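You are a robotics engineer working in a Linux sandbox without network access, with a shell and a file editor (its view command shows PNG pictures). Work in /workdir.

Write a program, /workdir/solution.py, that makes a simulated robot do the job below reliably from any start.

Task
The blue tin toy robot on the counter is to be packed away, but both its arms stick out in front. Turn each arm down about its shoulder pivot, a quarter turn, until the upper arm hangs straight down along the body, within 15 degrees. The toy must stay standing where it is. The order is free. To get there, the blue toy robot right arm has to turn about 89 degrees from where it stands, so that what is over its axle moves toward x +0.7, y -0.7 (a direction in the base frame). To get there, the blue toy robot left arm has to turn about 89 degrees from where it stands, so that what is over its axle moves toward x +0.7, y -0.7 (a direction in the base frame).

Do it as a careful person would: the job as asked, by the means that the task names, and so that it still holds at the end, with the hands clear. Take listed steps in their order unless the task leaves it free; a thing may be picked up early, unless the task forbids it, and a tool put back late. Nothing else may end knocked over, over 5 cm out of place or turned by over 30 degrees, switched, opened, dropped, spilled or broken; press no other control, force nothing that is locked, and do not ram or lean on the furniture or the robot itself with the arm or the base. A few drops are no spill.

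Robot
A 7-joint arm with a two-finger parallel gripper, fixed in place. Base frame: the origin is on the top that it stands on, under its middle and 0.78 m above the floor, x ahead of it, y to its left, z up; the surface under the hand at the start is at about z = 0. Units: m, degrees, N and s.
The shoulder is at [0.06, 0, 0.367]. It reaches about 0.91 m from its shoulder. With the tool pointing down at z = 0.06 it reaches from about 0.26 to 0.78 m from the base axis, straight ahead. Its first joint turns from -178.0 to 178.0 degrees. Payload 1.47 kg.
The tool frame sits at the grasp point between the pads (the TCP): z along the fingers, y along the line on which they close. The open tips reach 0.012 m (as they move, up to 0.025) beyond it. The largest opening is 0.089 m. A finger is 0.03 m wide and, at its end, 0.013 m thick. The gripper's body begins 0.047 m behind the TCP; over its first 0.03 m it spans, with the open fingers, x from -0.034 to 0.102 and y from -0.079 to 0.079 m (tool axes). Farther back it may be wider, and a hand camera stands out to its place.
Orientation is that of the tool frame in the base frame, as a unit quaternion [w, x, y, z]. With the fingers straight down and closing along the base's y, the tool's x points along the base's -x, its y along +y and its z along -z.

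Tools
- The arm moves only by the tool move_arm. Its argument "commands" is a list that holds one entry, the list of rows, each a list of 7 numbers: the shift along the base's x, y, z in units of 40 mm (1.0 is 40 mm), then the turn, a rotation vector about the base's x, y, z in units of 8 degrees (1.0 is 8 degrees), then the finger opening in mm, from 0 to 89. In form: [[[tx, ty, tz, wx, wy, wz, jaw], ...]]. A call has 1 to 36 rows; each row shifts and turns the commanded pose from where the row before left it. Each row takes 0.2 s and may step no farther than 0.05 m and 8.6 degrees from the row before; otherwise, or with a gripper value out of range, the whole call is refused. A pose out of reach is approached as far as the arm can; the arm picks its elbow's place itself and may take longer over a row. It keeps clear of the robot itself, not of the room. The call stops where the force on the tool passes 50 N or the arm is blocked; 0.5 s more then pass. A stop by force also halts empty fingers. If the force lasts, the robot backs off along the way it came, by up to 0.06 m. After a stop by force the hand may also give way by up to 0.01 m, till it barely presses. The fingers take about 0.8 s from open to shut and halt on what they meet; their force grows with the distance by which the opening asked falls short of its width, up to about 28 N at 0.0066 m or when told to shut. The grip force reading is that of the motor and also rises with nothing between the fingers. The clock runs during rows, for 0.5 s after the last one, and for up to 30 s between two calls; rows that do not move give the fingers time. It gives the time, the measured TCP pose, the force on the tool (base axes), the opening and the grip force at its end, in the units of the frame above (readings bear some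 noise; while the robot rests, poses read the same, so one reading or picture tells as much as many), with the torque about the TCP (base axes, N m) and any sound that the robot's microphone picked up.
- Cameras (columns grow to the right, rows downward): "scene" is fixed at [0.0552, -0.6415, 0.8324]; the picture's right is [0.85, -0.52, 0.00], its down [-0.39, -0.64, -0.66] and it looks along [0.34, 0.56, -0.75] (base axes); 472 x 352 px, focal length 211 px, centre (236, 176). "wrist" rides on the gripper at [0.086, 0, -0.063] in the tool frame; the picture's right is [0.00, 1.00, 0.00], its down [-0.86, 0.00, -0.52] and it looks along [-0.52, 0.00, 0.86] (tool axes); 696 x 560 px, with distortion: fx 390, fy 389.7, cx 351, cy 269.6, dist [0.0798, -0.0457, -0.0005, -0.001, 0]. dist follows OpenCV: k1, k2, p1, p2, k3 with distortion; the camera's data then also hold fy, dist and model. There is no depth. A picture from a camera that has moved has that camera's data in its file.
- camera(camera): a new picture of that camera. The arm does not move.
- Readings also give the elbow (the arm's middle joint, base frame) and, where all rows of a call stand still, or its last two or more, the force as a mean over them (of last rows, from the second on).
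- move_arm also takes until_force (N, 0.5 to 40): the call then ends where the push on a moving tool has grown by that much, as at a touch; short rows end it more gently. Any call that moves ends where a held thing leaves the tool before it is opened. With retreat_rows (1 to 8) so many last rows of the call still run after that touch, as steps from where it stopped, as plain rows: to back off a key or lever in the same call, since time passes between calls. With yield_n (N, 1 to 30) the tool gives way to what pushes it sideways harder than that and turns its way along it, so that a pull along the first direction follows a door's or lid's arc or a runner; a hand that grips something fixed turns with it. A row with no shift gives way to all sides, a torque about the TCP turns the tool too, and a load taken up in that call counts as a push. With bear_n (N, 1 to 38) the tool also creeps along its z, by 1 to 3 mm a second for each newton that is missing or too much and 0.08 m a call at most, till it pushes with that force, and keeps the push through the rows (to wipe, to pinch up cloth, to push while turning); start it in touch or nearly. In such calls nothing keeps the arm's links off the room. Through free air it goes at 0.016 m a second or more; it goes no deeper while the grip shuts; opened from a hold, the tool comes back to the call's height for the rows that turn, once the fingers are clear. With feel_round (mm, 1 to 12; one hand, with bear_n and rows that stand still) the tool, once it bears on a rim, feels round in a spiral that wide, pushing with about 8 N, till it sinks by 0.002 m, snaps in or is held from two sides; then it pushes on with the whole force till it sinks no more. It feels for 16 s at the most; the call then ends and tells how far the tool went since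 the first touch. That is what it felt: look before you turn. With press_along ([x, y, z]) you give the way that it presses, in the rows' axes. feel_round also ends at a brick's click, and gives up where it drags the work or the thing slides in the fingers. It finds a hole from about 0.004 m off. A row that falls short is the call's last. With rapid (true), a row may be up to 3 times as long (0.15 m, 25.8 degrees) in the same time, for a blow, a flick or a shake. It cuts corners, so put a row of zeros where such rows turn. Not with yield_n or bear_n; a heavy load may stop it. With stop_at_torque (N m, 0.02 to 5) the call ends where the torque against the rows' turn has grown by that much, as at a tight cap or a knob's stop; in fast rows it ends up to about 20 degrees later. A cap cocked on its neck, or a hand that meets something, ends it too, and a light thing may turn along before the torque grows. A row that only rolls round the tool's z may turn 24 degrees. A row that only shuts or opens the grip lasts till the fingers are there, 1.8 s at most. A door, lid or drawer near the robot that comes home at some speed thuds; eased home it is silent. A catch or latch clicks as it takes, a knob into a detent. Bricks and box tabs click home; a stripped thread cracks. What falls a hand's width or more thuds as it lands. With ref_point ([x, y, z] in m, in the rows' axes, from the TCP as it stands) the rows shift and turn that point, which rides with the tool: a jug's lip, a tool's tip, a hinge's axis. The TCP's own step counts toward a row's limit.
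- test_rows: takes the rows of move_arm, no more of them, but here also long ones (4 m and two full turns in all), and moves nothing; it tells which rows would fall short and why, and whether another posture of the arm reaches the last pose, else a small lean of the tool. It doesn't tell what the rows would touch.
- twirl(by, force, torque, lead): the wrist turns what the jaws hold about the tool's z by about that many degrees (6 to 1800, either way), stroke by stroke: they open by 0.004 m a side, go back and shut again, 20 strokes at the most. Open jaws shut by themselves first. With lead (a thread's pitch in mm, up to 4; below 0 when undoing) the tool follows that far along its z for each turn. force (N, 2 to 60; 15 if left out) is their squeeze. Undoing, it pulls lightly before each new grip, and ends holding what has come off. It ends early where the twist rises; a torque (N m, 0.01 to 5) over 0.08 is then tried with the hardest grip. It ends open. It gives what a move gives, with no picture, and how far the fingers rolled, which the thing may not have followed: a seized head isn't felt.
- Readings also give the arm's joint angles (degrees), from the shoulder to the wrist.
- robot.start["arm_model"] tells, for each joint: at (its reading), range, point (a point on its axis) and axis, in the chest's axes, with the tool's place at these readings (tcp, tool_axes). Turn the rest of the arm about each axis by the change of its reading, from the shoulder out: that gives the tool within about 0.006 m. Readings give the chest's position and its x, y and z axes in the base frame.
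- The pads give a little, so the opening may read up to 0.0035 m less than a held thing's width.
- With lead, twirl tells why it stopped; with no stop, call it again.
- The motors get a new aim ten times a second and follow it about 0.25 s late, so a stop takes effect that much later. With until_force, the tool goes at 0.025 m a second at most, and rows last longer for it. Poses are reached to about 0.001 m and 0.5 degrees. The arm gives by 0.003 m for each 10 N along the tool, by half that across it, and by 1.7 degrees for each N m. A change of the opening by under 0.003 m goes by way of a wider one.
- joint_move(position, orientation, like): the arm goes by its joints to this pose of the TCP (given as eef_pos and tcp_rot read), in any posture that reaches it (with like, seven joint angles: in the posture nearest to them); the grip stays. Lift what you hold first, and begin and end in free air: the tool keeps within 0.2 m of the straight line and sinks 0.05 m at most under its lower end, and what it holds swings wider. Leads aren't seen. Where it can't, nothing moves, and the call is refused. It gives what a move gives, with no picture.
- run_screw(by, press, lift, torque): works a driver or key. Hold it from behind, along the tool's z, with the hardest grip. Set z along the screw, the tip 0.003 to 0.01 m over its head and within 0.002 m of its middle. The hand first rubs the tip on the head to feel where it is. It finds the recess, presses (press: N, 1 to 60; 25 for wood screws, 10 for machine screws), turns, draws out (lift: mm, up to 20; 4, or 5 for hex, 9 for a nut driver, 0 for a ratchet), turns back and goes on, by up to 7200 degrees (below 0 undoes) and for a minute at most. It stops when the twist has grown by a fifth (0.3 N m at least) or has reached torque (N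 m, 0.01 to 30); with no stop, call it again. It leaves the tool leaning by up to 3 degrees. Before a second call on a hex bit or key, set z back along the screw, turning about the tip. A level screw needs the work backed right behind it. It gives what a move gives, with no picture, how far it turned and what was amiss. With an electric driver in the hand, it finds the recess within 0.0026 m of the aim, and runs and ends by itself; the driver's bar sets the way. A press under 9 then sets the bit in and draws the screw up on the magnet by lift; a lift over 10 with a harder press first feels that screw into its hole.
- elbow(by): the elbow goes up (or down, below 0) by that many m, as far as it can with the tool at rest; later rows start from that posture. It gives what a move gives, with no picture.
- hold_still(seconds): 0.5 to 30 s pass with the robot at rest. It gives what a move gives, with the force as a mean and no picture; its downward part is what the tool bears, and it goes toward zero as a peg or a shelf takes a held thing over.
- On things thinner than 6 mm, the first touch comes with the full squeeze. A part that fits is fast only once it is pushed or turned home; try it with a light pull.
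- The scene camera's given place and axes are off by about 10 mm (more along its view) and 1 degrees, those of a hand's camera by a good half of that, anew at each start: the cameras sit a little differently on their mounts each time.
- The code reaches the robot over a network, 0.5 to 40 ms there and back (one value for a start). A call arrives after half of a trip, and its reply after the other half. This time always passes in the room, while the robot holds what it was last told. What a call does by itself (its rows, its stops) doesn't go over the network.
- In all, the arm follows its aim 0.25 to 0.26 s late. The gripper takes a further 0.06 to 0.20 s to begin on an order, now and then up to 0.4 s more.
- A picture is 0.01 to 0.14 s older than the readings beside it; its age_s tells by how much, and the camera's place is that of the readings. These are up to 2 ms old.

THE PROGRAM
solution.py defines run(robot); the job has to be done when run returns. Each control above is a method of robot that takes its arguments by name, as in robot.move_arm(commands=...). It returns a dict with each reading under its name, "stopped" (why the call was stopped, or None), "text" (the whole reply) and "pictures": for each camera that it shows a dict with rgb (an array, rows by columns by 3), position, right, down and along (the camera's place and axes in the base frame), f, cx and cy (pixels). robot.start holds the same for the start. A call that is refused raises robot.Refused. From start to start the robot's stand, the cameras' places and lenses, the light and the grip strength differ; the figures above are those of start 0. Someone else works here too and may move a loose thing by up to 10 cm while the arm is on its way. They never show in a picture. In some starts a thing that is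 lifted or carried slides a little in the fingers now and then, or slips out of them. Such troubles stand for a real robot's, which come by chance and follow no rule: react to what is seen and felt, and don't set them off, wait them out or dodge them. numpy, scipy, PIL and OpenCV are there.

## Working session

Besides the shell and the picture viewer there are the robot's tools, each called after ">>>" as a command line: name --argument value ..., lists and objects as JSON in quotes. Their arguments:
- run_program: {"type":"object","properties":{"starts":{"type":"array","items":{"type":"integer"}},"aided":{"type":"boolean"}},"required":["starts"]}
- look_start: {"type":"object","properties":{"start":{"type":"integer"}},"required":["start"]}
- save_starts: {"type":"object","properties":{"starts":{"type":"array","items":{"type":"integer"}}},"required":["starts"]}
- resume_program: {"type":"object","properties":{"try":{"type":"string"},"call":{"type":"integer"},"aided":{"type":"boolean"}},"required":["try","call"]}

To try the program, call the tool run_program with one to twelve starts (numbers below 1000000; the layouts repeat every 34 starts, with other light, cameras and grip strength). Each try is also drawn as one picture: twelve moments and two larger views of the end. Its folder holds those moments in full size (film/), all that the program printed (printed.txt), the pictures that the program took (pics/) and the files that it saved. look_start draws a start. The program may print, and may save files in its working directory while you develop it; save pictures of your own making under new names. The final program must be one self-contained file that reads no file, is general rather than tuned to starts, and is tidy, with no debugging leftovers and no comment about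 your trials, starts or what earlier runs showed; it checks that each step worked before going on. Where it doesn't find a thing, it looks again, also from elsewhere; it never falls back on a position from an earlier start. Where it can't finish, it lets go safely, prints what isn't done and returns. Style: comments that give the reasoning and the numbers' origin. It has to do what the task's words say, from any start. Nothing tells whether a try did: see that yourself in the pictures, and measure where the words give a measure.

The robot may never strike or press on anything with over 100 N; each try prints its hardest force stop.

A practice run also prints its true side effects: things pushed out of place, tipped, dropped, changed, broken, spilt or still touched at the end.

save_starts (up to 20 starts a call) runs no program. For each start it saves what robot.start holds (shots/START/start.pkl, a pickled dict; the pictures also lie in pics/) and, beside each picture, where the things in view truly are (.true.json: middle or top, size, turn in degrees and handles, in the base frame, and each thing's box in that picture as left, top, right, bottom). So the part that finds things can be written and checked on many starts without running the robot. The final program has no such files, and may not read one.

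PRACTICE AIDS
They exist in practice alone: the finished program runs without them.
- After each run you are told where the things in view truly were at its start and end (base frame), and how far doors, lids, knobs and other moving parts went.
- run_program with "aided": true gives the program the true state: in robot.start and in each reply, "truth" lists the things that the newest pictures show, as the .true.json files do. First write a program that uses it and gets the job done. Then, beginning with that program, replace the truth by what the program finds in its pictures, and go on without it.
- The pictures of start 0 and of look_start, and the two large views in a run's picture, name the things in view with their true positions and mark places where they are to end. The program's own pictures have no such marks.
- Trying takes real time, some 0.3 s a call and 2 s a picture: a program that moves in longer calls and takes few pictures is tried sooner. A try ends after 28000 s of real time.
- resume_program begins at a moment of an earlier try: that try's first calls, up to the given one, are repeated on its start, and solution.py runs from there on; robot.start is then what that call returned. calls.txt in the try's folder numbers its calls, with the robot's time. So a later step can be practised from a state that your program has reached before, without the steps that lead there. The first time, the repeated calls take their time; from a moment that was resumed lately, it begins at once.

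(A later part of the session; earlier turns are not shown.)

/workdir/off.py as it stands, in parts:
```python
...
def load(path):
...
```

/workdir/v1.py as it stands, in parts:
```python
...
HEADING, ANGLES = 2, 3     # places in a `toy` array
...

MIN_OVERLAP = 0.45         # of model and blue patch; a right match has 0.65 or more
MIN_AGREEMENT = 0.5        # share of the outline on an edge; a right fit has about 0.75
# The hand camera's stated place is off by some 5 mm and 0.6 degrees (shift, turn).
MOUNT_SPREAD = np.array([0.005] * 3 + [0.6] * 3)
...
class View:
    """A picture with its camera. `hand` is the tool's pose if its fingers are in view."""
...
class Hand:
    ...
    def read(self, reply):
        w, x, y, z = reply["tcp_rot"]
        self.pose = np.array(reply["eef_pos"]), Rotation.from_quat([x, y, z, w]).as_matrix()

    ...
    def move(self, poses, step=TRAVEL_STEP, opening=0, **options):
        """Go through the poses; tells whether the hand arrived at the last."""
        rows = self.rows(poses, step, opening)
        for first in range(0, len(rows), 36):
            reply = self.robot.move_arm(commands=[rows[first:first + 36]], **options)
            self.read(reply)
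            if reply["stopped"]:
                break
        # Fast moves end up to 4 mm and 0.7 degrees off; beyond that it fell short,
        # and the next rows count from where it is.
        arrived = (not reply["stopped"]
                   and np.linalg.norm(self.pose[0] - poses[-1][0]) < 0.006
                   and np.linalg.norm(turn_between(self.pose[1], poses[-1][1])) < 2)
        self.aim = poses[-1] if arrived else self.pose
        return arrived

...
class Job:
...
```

```bash
cd /workdir && python3 - <<'EOF'
s=open('v1.py').read()
old=s[s.index("MIN_OVERLAP = 0.45"):s.index("# The hand camera's stated place")]
new='''# Eyes, mouth, glints and reflections are not in the model and cost a right match
# about a third of either score. Chance edges give a wrong fit up to 0.35.
MIN_OVERLAP = 0.4          # of the model's silhouette and the blue patch
MIN_AGREEMENT = 0.45       # share of the model's outline that lies on an edge
'''
s=s.replace(old,new)
s=s.replace('''        # Fast moves end up to 4 mm and 0.7 degrees off; beyond that it fell short,
        # and the next rows count from where it is.
''','''        # The arm lags its aim, so a fast move may end a few millimetres off. Beyond
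        # that it fell short, and the next rows count from where it is.
''')
open('v2.py','w').write(s)
import pickle,numpy as np
cases={0:('move',1,(0.07,0.07)),1:('move',2,(-0.06,0.05)),2:('move',3,(0.0,-0.10)),3:('move',4,(0.05,-0.05)),
       4:('move',4,(-0.03,0.03)),6:('move',5,(-0.035,0.035)),7:('blind',),9:('partial',50),11:('partial',16),15:('move',5,(0.01,0.01))}
tab=[(list(map(float,pickle.load(open(f'shots/{k}/start.pkl','rb'))['eef_pos'])),v) for k,v in cases.items()]
tail='''

# ---- temporary harness
CASES = %r
_run = run


def run(robot):
    case = min(CASES, key=lambda c: np.linalg.norm(np.array(c[0]) - robot.start["eef_pos"]))[1]
    print("case", case)
    init, press, count = View.__init__, Job.press, [0, 0]

    def fake(self, picture, hand=None):
        picture = dict(picture)
        if case[0] == "blind" and hand is None:
            picture["rgb"] = picture["rgb"] * 0
        init(self, picture, hand)
        if case[0] == "move" and count[0] < case[1]:
            self.position = self.position + [*case[2], 0]
        count[0] += 1

    def short(self, arm):
        global AIM_ANGLE
        AIM_ANGLE = case[1] if case[0] == "partial" and self.toy[ANGLES + arm] > 80 else 7.0
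        print("press", arm, np.round(self.toy, 3))
        return press(self, arm)

    View.__init__, Job.press = fake, short
    _run(robot)
''' % tab
open('solution.py','w').write(s+tail)
print(tab)
EOF
```

```text
[([0.3899, 0.0368, 0.4173], ('move', 1, (0.07, 0.07))), ([0.3615, -0.0392, 0.4428], ('move', 2, (-0.06, 0.05))), ([0.3733, -0.2398, 0.4386], ('move', 3, (0.0, -0.1))), ([0.3777, 0.1034, 0.3595], ('move', 4, (0.05, -0.05))), ([0.4404, -0.2183, 0.43], ('move', 4, (-0.03, 0.03))), ([0.3222, 0.1533, 0.3976], ('move', 5, (-0.035, 0.035))), ([0.4175, 0.2811, 0.4339], ('blind',)), ([0.3796, -0.3487, 0.3786], ('partial', 50)), ([0.267, -0.2743, 0.4075], ('partial', 16)), ([0.4317, -0.0399, 0.3414], ('move', 5, (0.01, 0.01)))]
```

>>> run_program --starts '[0,1,2,3,4,6,7,9,11,15]'

```text
start 0: the program ran to its end; ended at 90 s after 48 calls; force stops 0; side effects: none; picture: runs/010_start0/film.png
truly, at the start (base frame, m): blue toy robot right arm middle [0.518, -0.204, 0.203], turned to 89.1 degrees (shut 0.0, open 120.0); blue toy robot left arm middle [0.6, -0.122, 0.203], turned to 89.1 degrees (shut 0.0, open 120.0); blue toy robot middle [0.539, -0.143, 0.145], turned 45.0 degrees; conditioner bottle flip lid middle [0.686, 0.035, 0.2], turned to -0.0 degrees (shut 0.0, open 150.0); winding key middle [0.468, -0.189, 0.135], turned to -0.0 degrees (shut 0.0, open 360.0); spray bottle middle [0.467, 0.24, 0.135], turned -135.0 degrees; hairbrush middle [0.34, 0.028, 0.02], turned -143.0 degrees; cotton bud box lid middle [0.329, 0.202, 0.042], turned 45.0 degrees; lid middle [0.198, 0.057, 0.048], turned -45.0 degrees; cotton bud box middle [0.329, 0.202, 0.02], turned 45.0 degrees; conditioner bottle middle [0.686, 0.035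, 0.097], turned -45.0 degrees; body butter jar middle [0.198, 0.057, 0.025], turned -45.0 degrees
truly, at the end (base frame, m): blue toy robot right arm middle [0.498, -0.184, 0.175], turned to 5.8 degrees (shut 0.0, open 120.0); blue toy robot left arm middle [0.58, -0.102, 0.175], turned to 7.6 degrees (shut 0.0, open 120.0); winding key middle [0.468, -0.189, 0.135], turned to -0.0 degrees (shut 0.0, open 360.0); blue toy robot middle [0.539, -0.143, 0.145], turned 45.0 degrees; conditioner bottle flip lid middle [0.686, 0.035, 0.2], turned to -0.0 degrees (shut 0.0, open 150.0)
truly, parts that move: blue toy robot right arm turns from 0 (shut) to 120 (open) degrees: 89.1 at the start, 5.8 to 89.1 on the way, 5.8 at the end; blue toy robot left arm turns from 0 (shut) to 120 (open) degrees: 89.1 at the start, 7.6 to 89.1 on the way, 7.6 at the end; conditioner bottle flip lid turns from 0 (shut) to 150 (open) degrees: -0 at the start, -0 to -0 on the way, -0 at the end; winding key turns from 0 (shut) to 360 (open) degrees: -0 at the start, -0 to -0 on the way, -0 at the end; spray bottle trigger turns from 0 (shut) to 20 (open) degrees: -0 at the start, -0 to -0 on the way, -0 at the end
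case ('move', 1, (0.07, 0.07))
press 0 [  0.537  -0.141 -45.278  89.359  89.396]
press 1 [  0.538  -0.141 -45.462   5.418  89.203]
The toy's right arm is down, 5 degrees short of its stop.
The toy's left arm is down, 7 degrees short of its stop.

start 1: the program ran to its end; ended at 103 s after 53 calls; force stops 0; side effects: none; picture: runs/010_start1/film.png
truly, at the start (base frame, m): blue toy robot right arm middle [0.482, -0.098, 0.203], turned to 89.1 degrees (shut 0.0, open 120.0); blue toy robot left arm middle [0.564, -0.016, 0.203], turned to 89.1 degrees (shut 0.0, open 120.0); winding key middle [0.432, -0.083, 0.135], turned to -0.0 degrees (shut 0.0, open 360.0); blue toy robot middle [0.503, -0.037, 0.145], turned 45.0 degrees; conditioner bottle flip lid middle [0.65, 0.141, 0.2], turned to -0.0 degrees (shut 0.0, open 150.0)
truly, at the end (base frame, m): blue toy robot right arm middle [0.463, -0.078, 0.175], turned to 7.5 degrees (shut 0.0, open 120.0); blue toy robot left arm middle [0.544, 0.004, 0.175], turned to 6.8 degrees (shut 0.0, open 120.0); winding key middle [0.432, -0.083, 0.135], turned to -0.0 degrees (shut 0.0, open 360.0); blue toy robot middle [0.503, -0.037, 0.145], turned 45.0 degrees; conditioner bottle flip lid middle [0.65, 0.141, 0.2], turned to -0.0 degrees (shut 0.0, open 150.0)
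truly, parts that move: blue toy robot right arm turns from 0 (shut) to 120 (open) degrees: 89.1 at the start, 7.5 to 89.1 on the way, 7.5 at the end; blue toy robot left arm turns from 0 (shut) to 120 (open) degrees: 89.1 at the start, 6.8 to 89.1 on the way, 6.8 at the end; winding key turns from 0 (shut) to 360 (open) degrees: -0 at the start, -0 to -0 on the way, -0 at the end; conditioner bottle flip lid turns from 0 (shut) to 150 (open) degrees: -0 at the start, -0 to -0 on the way, -0 at the end; spray bottle trigger turns from 0 (shut) to 20 (open) degrees: -0 at the start, -0 to -0 on the way, -0 at the end
case ('move', 2, (-0.06, 0.05))
press 0 [ 5.0200e-01 -3.6000e-02 -4.5268e+01  8.8925e+01  8.9325e+01]
press 1 [ 5.0300e-01 -3.5000e-02 -4.5107e+01  7.3700e+00  8.9118e+01]
The toy's right arm is down, 7 degrees short of its stop.
The toy's left arm is down, 6 degrees short of its stop.

start 2: the program ran to its end; ended at 88 s after 53 calls; force stops 0; side effects: none; picture: runs/010_start2/film.png
truly, at the start (base frame, m): blue toy robot right arm middle [0.518, -0.133, 0.203], turned to 89.1 degrees (shut 0.0, open 120.0); blue toy robot left arm middle [0.6, -0.051, 0.203], turned to 89.1 degrees (shut 0.0, open 120.0); winding key middle [0.468, -0.118, 0.135], turned to -0.0 degrees (shut 0.0, open 360.0); blue toy robot middle [0.539, -0.072, 0.145], turned 45.0 degrees
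truly, at the end (base frame, m): blue toy robot right arm middle [0.498, -0.113, 0.175], turned to 6.9 degrees (shut 0.0, open 120.0); blue toy robot left arm middle [0.58, -0.032, 0.175], turned to 7.1 degrees (shut 0.0, open 120.0); winding key middle [0.468, -0.118, 0.135], turned to -0.0 degrees (shut 0.0, open 360.0); blue toy robot middle [0.539, -0.072, 0.145], turned 45.0 degrees; conditioner bottle flip lid middle [0.686, 0.106, 0.2], turned to -0.0 degrees (shut 0.0, open 150.0)
truly, parts that move: blue toy robot right arm turns from 0 (shut) to 120 (open) degrees: 89.1 at the start, 6.9 to 89.1 on the way, 6.9 at the end; blue toy robot left arm turns from 0 (shut) to 120 (open) degrees: 89.1 at the start, 7.1 to 89.1 on the way, 7.1 at the end; winding key turns from 0 (shut) to 360 (open) degrees: -0 at the start, -0 to -0 on the way, -0 at the end; conditioner bottle flip lid turns from 0 (shut) to 150 (open) degrees: -0 at the start, -0 to -0 on the way, -0 at the end; spray bottle trigger turns from 0 (shut) to 20 (open) degrees: -0 at the start, -0 to -0 on the way, -0 at the end
case ('move', 3, (0.0, -0.1))
press 0 [ 5.3700e-01 -7.1000e-02 -4.5126e+01  8.8788e+01  8.9312e+01]
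press 1 [ 5.3700e-01 -7.1000e-02 -4.5105e+01  6.5290e+00  8.9072e+01]
The toy's right arm is down, 6 degrees short of its stop.
The toy's left arm is down, 8 degrees short of its stop.

start 3: the program ran to its end; ended at 104 s after 56 calls; force stops 0; side effects: none; picture: runs/010_start3/film.png
truly, at the start (base frame, m): blue toy robot right arm middle [0.518, -0.204, 0.203], turned to 89.1 degrees (shut 0.0, open 120.0); blue toy robot left arm middle [0.6, -0.122, 0.203], turned to 89.1 degrees (shut 0.0, open 120.0); spray bottle middle [0.467, 0.24, 0.135], turned -135.0 degrees; cotton bud box lid middle [0.329, 0.201, 0.042], turned 45.0 degrees; conditioner bottle flip lid middle [0.686, 0.035, 0.2], turned to -0.0 degrees (shut 0.0, open 150.0); lid middle [0.198, 0.057, 0.048], turned -45.0 degrees; cotton bud box middle [0.329, 0.201, 0.02], turned 45.0 degrees; hairbrush middle [0.34, 0.028, 0.02], turned -143.0 degrees; blue toy robot middle [0.539, -0.143, 0.145], turned 45.0 degrees; winding key middle [0.468, -0.189, 0.135], turned to -0.0 degrees (shut 0.0, open 360.0); mouthwash bottle middle [0.354, 0.368, 0.107], turned -45.0 degrees; body butter jar middle [0.198, 0.057, 0.025], turned -45.0 degrees; rubber duck middle [0.594, 0.141, 0.038], turned -115.0 degrees; conditioner bottle middle [0.686, 0.035, 0.097], turned -45.0 degrees; toothbrush middle [0.163, 0.177, 0.008], turned 53.0 degrees; tumbler middle [0.212, 0.354, 0.046], turned -45.0 degrees
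truly, at the end (base frame, m): blue toy robot right arm middle [0.498, -0.184, 0.175], turned to 6.9 degrees (shut 0.0, open 120.0); blue toy robot left arm middle [0.58, -0.102, 0.175], turned to 6.1 degrees (shut 0.0, open 120.0); winding key middle [0.468, -0.189, 0.135], turned to -0.0 degrees (shut 0.0, open 360.0); blue toy robot middle [0.539, -0.143, 0.145], turned 45.0 degrees; conditioner bottle flip lid middle [0.686, 0.035, 0.2], turned to -0.0 degrees (shut 0.0, open 150.0)
truly, parts that move: blue toy robot right arm turns from 0 (shut) to 120 (open) degrees: 89.1 at the start, 6.9 to 89.1 on the way, 6.9 at the end; blue toy robot left arm turns from 0 (shut) to 120 (open) degrees: 89.1 at the start, 6.1 to 89.1 on the way, 6.1 at the end; conditioner bottle flip lid turns from 0 (shut) to 150 (open) degrees: -0 at the start, -0 to -0 on the way, -0 at the end; winding key turns from 0 (shut) to 360 (open) degrees: -0 at the start, -0 to -0 on the way, -0 at the end; spray bottle trigger turns from 0 (shut) to 20 (open) degrees: -0 at the start, -0 to -0 on the way, -0 at the end
case ('move', 4, (0.05, -0.05))
press 0 [  0.588  -0.192 -44.929  89.131  89.307]
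The press on the right arm was broken off: the toy is not where it was measured.
The toy has moved by 0.071 m and turned by 0 degrees.
press 0 [  0.537  -0.142 -44.901  89.143  89.3  ]
press 1 [  0.538  -0.142 -45.022   6.231  88.988]
The toy's right arm is down, 6 degrees short of its stop.
The toy's left arm is down, 6 degrees short of its stop.

start 4: the program ran to its end; ended at 99 s after 54 calls; force stops 0; side effects: none; picture: runs/010_start4/film.png
truly, at the start (base frame, m): blue toy robot right arm middle [0.482, -0.098, 0.203], turned to 89.1 degrees (shut 0.0, open 120.0); blue toy robot left arm middle [0.564, -0.016, 0.203], turned to 89.1 degrees (shut 0.0, open 120.0); winding key middle [0.432, -0.083, 0.135], turned to -0.0 degrees (shut 0.0, open 360.0); blue toy robot middle [0.503, -0.037, 0.145], turned 45.0 degrees
truly, at the end (base frame, m): blue toy robot right arm middle [0.463, -0.078, 0.175], turned to 8.0 degrees (shut 0.0, open 120.0); blue toy robot left arm middle [0.545, 0.004, 0.175], turned to 7.0 degrees (shut 0.0, open 120.0); winding key middle [0.432, -0.083, 0.135], turned to -0.0 degrees (shut 0.0, open 360.0); blue toy robot middle [0.503, -0.037, 0.145], turned 45.0 degrees; conditioner bottle flip lid middle [0.65, 0.141, 0.2], turned to -0.0 degrees (shut 0.0, open 150.0)
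truly, parts that move: blue toy robot right arm turns from 0 (shut) to 120 (open) degrees: 89.1 at the start, 8 to 89.1 on the way, 8 at the end; blue toy robot left arm turns from 0 (shut) to 120 (open) degrees: 89.1 at the start, 7 to 89.1 on the way, 7 at the end; winding key turns from 0 (shut) to 360 (open) degrees: -0 at the start, -0 to -0 on the way, -0 at the end; conditioner bottle flip lid turns from 0 (shut) to 150 (open) degrees: -0 at the start, -0 to -0 on the way, -0 at the end; spray bottle trigger turns from 0 (shut) to 20 (open) degrees: -0 at the start, -0 to -0 on the way, -0 at the end
case ('move', 4, (-0.03, 0.03))
press 0 [ 4.7100e-01 -7.0000e-03 -4.5162e+01  8.8909e+01  8.9287e+01]
The press on the right arm was broken off: the toy is not where it was measured.
The toy has moved by 0.043 m and turned by 0 degrees.
press 0 [ 5.0100e-01 -3.7000e-02 -4.4962e+01  8.8714e+01  8.8880e+01]
press 1 [ 5.0100e-01 -3.7000e-02 -4.5311e+01  7.7280e+00  8.9058e+01]
The toy's right arm is down, 8 degrees short of its stop.
The toy's left arm is down, 6 degrees short of its stop.

start 6: the program ran to its end; ended at 110 s after 59 calls; force stops 0; side effects: none; picture: runs/010_start6/film.png
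truly, at the start (base frame, m): blue toy robot right arm middle [0.518, -0.204, 0.203], turned to 89.1 degrees (shut 0.0, open 120.0); blue toy robot left arm middle [0.6, -0.122, 0.203], turned to 89.1 degrees (shut 0.0, open 120.0); spray bottle trigger middle [0.493, 0.266, 0.225], turned to -0.0 degrees (shut 0.0, open 20.0); lid middle [0.354, 0.368, 0.202], turned -45.0 degrees; spray bottle middle [0.467, 0.24, 0.135], turned -135.0 degrees; cotton bud box lid middle [0.329, 0.202, 0.042], turned 45.0 degrees; lid middle [0.198, 0.057, 0.048], turned -45.0 degrees; mouthwash bottle middle [0.354, 0.368, 0.107], turned -45.0 degrees; cotton bud box middle [0.329, 0.202, 0.02], turned 45.0 degrees; body butter jar middle [0.198, 0.057, 0.025], turned -45.0 degrees; hairbrush middle [0.34, 0.028, 0.02], turned -143.0 degrees; soap pump middle [0.067, 0.378, 0.165], slid to -0.0 (shut 0.0, open 0.016); toothbrush middle [0.163, 0.177, 0.008], turned 53.0 degrees; conditioner bottle flip lid middle [0.686, 0.035, 0.2], turned to -0.0 degrees (shut 0.0, open 150.0); tumbler middle [0.212, 0.354, 0.046], turned -45.0 degrees
truly, at the end (base frame, m): blue toy robot right arm middle [0.498, -0.183, 0.175], turned to 5.8 degrees (shut 0.0, open 120.0); blue toy robot left arm middle [0.58, -0.102, 0.175], turned to 7.0 degrees (shut 0.0, open 120.0); winding key middle [0.468, -0.189, 0.135], turned to -0.0 degrees (shut 0.0, open 360.0); blue toy robot middle [0.539, -0.143, 0.145], turned 45.0 degrees; conditioner bottle flip lid middle [0.686, 0.035, 0.2], turned to -0.0 degrees (shut 0.0, open 150.0)
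truly, parts that move: blue toy robot right arm turns from 0 (shut) to 120 (open) degrees: 89.1 at the start, 5.8 to 89.1 on the way, 5.8 at the end; blue toy robot left arm turns from 0 (shut) to 120 (open) degrees: 89.1 at the start, 7 to 89.1 on the way, 7 at the end; spray bottle trigger turns from 0 (shut) to 20 (open) degrees: -0 at the start, -0 to -0 on the way, -0 at the end; soap pump slides from 0 (shut) to 16 (open) mm: -0 at the start, -0 to -0 on the way, -0 at the end; conditioner bottle flip lid turns from 0 (shut) to 150 (open) degrees: -0 at the start, -0 to -0 on the way, -0 at the end; winding key turns from 0 (shut) to 360 (open) degrees: -0 at the start, -0 to -0 on the way, -0 at the end
case ('move', 5, (-0.035, 0.035))
press 0 [  0.501  -0.107 -45.088  88.359  89.387]
The press on the right arm was broken off: the toy is not where it was measured.
The toy has moved by 0.049 m and turned by -0 degrees.
press 0 [  0.536  -0.142 -45.148  88.746  89.409]
press 1 [  0.536  -0.142 -44.879   5.324  89.041]
The toy's right arm is down, 5 degrees short of its stop.
The toy's left arm is down, 6 degrees short of its stop.

start 7: the program ran to its end; ended at 91 s after 47 calls; force stops 0; side effects: none; picture: runs/010_start7/film.png
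truly, at the start (base frame, m): blue toy robot right arm middle [0.482, -0.097, 0.203], turned to 89.1 degrees (shut 0.0, open 120.0); blue toy robot left arm middle [0.564, -0.016, 0.203], turned to 89.1 degrees (shut 0.0, open 120.0); lid middle [0.318, 0.474, 0.202], turned -45.0 degrees; spray bottle middle [0.431, 0.346, 0.135], turned -135.0 degrees; conditioner bottle flip lid middle [0.65, 0.141, 0.2], turned to -0.0 degrees (shut 0.0, open 150.0); cotton bud box lid middle [0.293, 0.308, 0.042], turned 45.0 degrees; mouthwash bottle middle [0.318, 0.474, 0.107], turned -45.0 degrees; rubber duck middle [0.559, 0.247, 0.038], turned -115.0 degrees; conditioner bottle middle [0.651, 0.141, 0.097], turned -45.0 degrees; blue toy robot middle [0.503, -0.037, 0.145], turned 45.0 degrees
truly, at the end (base frame, m): blue toy robot right arm middle [0.463, -0.078, 0.175], turned to 7.6 degrees (shut 0.0, open 120.0); blue toy robot left arm middle [0.545, 0.004, 0.175], turned to 7.2 degrees (shut 0.0, open 120.0); winding key middle [0.432, -0.082, 0.135], turned to -0.0 degrees (shut 0.0, open 360.0); blue toy robot middle [0.503, -0.037, 0.145], turned 45.0 degrees; conditioner bottle flip lid middle [0.65, 0.141, 0.2], turned to -0.0 degrees (shut 0.0, open 150.0)
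truly, parts that move: blue toy robot right arm turns from 0 (shut) to 120 (open) degrees: 89.1 at the start, 7.6 to 89.1 on the way, 7.6 at the end; blue toy robot left arm turns from 0 (shut) to 120 (open) degrees: 89.1 at the start, 7.2 to 89.1 on the way, 7.2 at the end; conditioner bottle flip lid turns from 0 (shut) to 150 (open) degrees: -0 at the start, -0 to -0 on the way, -0 at the end; winding key turns from 0 (shut) to 360 (open) degrees: -0 at the start, -0 to -0 on the way, -0 at the end; spray bottle trigger turns from 0 (shut) to 20 (open) degrees: -0 at the start, -0 to -0 on the way, -0 at the end
case ('blind',)
press 0 [ 5.0200e-01 -3.5000e-02 -4.5100e+01  8.8762e+01  8.9124e+01]
press 1 [ 5.0200e-01 -3.5000e-02 -4.4946e+01  7.5840e+00  8.8975e+01]
The toy's right arm is down, 7 degrees short of its stop.
The toy's left arm is down, 7 degrees short of its stop.

start 9: the program ran to its end; ended at 144 s after 78 calls; force stops 0; side effects: none; picture: runs/010_start9/film.png
truly, at the start (base frame, m): blue toy robot right arm middle [0.518, -0.204, 0.203], turned to 89.1 degrees (shut 0.0, open 120.0); blue toy robot left arm middle [0.6, -0.122, 0.203], turned to 89.1 degrees (shut 0.0, open 120.0); winding key middle [0.468, -0.189, 0.135], turned to -0.0 degrees (shut 0.0, open 360.0); blue toy robot middle [0.539, -0.143, 0.145], turned 45.0 degrees
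truly, at the end (base frame, m): blue toy robot right arm middle [0.498, -0.184, 0.175], turned to 6.5 degrees (shut 0.0, open 120.0); blue toy robot left arm middle [0.58, -0.102, 0.175], turned to 7.1 degrees (shut 0.0, open 120.0); winding key middle [0.468, -0.189, 0.135], turned to -0.0 degrees (shut 0.0, open 360.0); blue toy robot middle [0.539, -0.143, 0.145], turned 45.0 degrees; conditioner bottle flip lid middle [0.686, 0.035, 0.2], turned to -0.0 degrees (shut 0.0, open 150.0)
truly, parts that move: blue toy robot right arm turns from 0 (shut) to 120 (open) degrees: 89.1 at the start, 6.5 to 89.1 on the way, 6.5 at the end; blue toy robot left arm turns from 0 (shut) to 120 (open) degrees: 89.1 at the start, 7.1 to 89.1 on the way, 7.1 at the end; winding key turns from 0 (shut) to 360 (open) degrees: -0 at the start, -0 to -0 on the way, -0 at the end; conditioner bottle flip lid turns from 0 (shut) to 150 (open) degrees: -0 at the start, -0 to -0 on the way, -0 at the end; spray bottle trigger turns from 0 (shut) to 20 (open) degrees: -0 at the start, -0 to -0 on the way, -0 at the end
case ('partial', 50)
press 0 [  0.537  -0.142 -44.932  89.003  89.399]
press 0 [  0.537  -0.142 -45.092  49.971  89.545]
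press 1 [  0.537  -0.142 -45.032   6.278  89.162]
press 1 [  0.537  -0.143 -44.912   6.165  49.606]
The toy's right arm is down, 6 degrees short of its stop.
The toy's left arm is down, 6 degrees short of its stop.

start 11: the program ran to its end; ended at 147 s after 79 calls; force stops 0; side effects: none; picture: runs/010_start11/film.png
truly, at the start (base frame, m): blue toy robot right arm middle [0.518, -0.133, 0.203], turned to 89.1 degrees (shut 0.0, open 120.0); blue toy robot left arm middle [0.6, -0.051, 0.203], turned to 89.1 degrees (shut 0.0, open 120.0); winding key middle [0.468, -0.118, 0.135], turned to -0.0 degrees (shut 0.0, open 360.0); blue toy robot middle [0.539, -0.072, 0.145], turned 45.0 degrees
truly, at the end (base frame, m): blue toy robot right arm middle [0.498, -0.114, 0.175], turned to 8.0 degrees (shut 0.0, open 120.0); blue toy robot left arm middle [0.579, -0.031, 0.175], turned to 5.1 degrees (shut 0.0, open 120.0); winding key middle [0.468, -0.118, 0.135], turned to -0.0 degrees (shut 0.0, open 360.0); blue toy robot middle [0.539, -0.072, 0.145], turned 45.0 degrees; conditioner bottle flip lid middle [0.686, 0.106, 0.2], turned to -0.0 degrees (shut 0.0, open 150.0)
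truly, parts that move: blue toy robot right arm turns from 0 (shut) to 120 (open) degrees: 89.1 at the start, 8 to 89.1 on the way, 8 at the end; blue toy robot left arm turns from 0 (shut) to 120 (open) degrees: 89.1 at the start, 5.1 to 89.1 on the way, 5.1 at the end; winding key turns from 0 (shut) to 360 (open) degrees: -0 at the start, -0 to -0 on the way, -0 at the end; conditioner bottle flip lid turns from 0 (shut) to 150 (open) degrees: -0 at the start, -0 to -0 on the way, -0 at the end; spray bottle trigger turns from 0 (shut) to 20 (open) degrees: -0 at the start, -0 to -0 on the way, -0 at the end
case ('partial', 16)
press 0 [ 5.3600e-01 -7.0000e-02 -4.5036e+01  8.9045e+01  8.9587e+01]
press 0 [ 5.3700e-01 -7.0000e-02 -4.5289e+01  1.6999e+01  8.9454e+01]
press 1 [ 5.3700e-01 -7.0000e-02 -4.4821e+01  7.7400e+00  8.9314e+01]
press 1 [  0.537  -0.07  -44.671   7.515  15.36 ]
The toy's right arm is down, 7 degrees short of its stop.
The toy's left arm is down, 4 degrees short of its stop.

start 15: the program ran to its end; ended at 110 s after 58 calls; force stops 0; side effects: none; picture: runs/010_start15/film.png
truly, at the start (base frame, m): blue toy robot right arm middle [0.518, -0.133, 0.203], turned to 89.1 degrees (shut 0.0, open 120.0); blue toy robot left arm middle [0.6, -0.051, 0.203], turned to 89.1 degrees (shut 0.0, open 120.0); winding key middle [0.468, -0.118, 0.135], turned to -0.0 degrees (shut 0.0, open 360.0); blue toy robot middle [0.539, -0.072, 0.145], turned 45.0 degrees; conditioner bottle flip lid middle [0.686, 0.106, 0.2], turned to -0.0 degrees (shut 0.0, open 150.0); hairbrush middle [0.34, 0.098, 0.02], turned -143.0 degrees; conditioner bottle middle [0.686, 0.106, 0.097], turned -45.0 degrees; lid middle [0.198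, 0.127, 0.048], turned -45.0 degrees; spray bottle middle [0.467, 0.311, 0.135], turned -135.0 degrees; body butter jar middle [0.198, 0.127, 0.025], turned -45.0 degrees; rubber duck middle [0.594, 0.212, 0.038], turned -115.0 degrees; cotton bud box lid middle [0.329, 0.272, 0.042], turned 45.0 degrees
truly, at the end (base frame, m): blue toy robot right arm middle [0.498, -0.113, 0.175], turned to 5.8 degrees (shut 0.0, open 120.0); blue toy robot left arm middle [0.58, -0.031, 0.175], turned to 6.5 degrees (shut 0.0, open 120.0); winding key middle [0.468, -0.118, 0.135], turned to -0.0 degrees (shut 0.0, open 360.0); blue toy robot middle [0.539, -0.072, 0.145], turned 45.0 degrees; conditioner bottle flip lid middle [0.686, 0.106, 0.2], turned to -0.0 degrees (shut 0.0, open 150.0)
truly, parts that move: blue toy robot right arm turns from 0 (shut) to 120 (open) degrees: 89.1 at the start, 5.8 to 89.1 on the way, 5.8 at the end; blue toy robot left arm turns from 0 (shut) to 120 (open) degrees: 89.1 at the start, 6.5 to 89.1 on the way, 6.5 at the end; winding key turns from 0 (shut) to 360 (open) degrees: -0 at the start, -0 to -0 on the way, -0 at the end; conditioner bottle flip lid turns from 0 (shut) to 150 (open) degrees: -0 at the start, -0 to -0 on the way, -0 at the end; spray bottle trigger turns from 0 (shut) to 20 (open) degrees: -0 at the start, -0 to -0 on the way, -0 at the end
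case ('move', 5, (0.01, 0.01))
press 0 [ 5.4700e-01 -6.0000e-02 -4.4961e+01  8.8524e+01  8.9576e+01]
The press on the right arm was broken off: the toy is not where it was measured.
The toy has moved by 0.014 m and turned by -0 degrees.
press 0 [ 5.3700e-01 -7.0000e-02 -4.5126e+01  8.8451e+01  8.9373e+01]
press 1 [ 5.3800e-01 -6.9000e-02 -4.4979e+01  5.5020e+00  8.9227e+01]
The toy's right arm is down, 5 degrees short of its stop.
The toy's left arm is down, 6 degrees short of its stop.
```

```bash
cd /workdir && cp v2.py solution.py && python3 -m py_compile solution.py && (python3 -m pyflakes solution.py 2>/dev/null; true) && grep -nE "open\(|pickle|truth|imwrite|save|temporary|harness|start [0-9]|trial" solution.py; diff v1.py solution.py; python3 -c "
import numpy as np
r=np.random.default_rng(5)
print([int(34*r.integers(100,29000)+k) for k in (0,10,12,3,7,17,9,1,22,26,30,33)])"
```

```text
61,62c61,64
< MIN_OVERLAP = 0.45         # of model and blue patch; a right match has 0.65 or more
< MIN_AGREEMENT = 0.5        # share of the outline on an edge; a right fit has about 0.75
---
> # Eyes, mouth, glints and reflections are not in the model and cost a right match
> # about a third of either score. Chance edges give a wrong fit up to 0.35.
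> MIN_OVERLAP = 0.4          # of the model's silhouette and the blue patch
> MIN_AGREEMENT = 0.45       # share of the model's outline that lies on an edge
380,381c382,383
<         # Fast moves end up to 4 mm and 0.7 degrees off; beyond that it fell short,
<         # and the next rows count from where it is.
---
>         # The arm lags its aim, so a fast move may end a few millimetres off. Beyond
>         # that it fell short, and the next rows count from where it is.
[662490, 794386, 25648, 797269, 464073, 509745, 622651, 284207, 965894, 56398, 276484, 380119]
```

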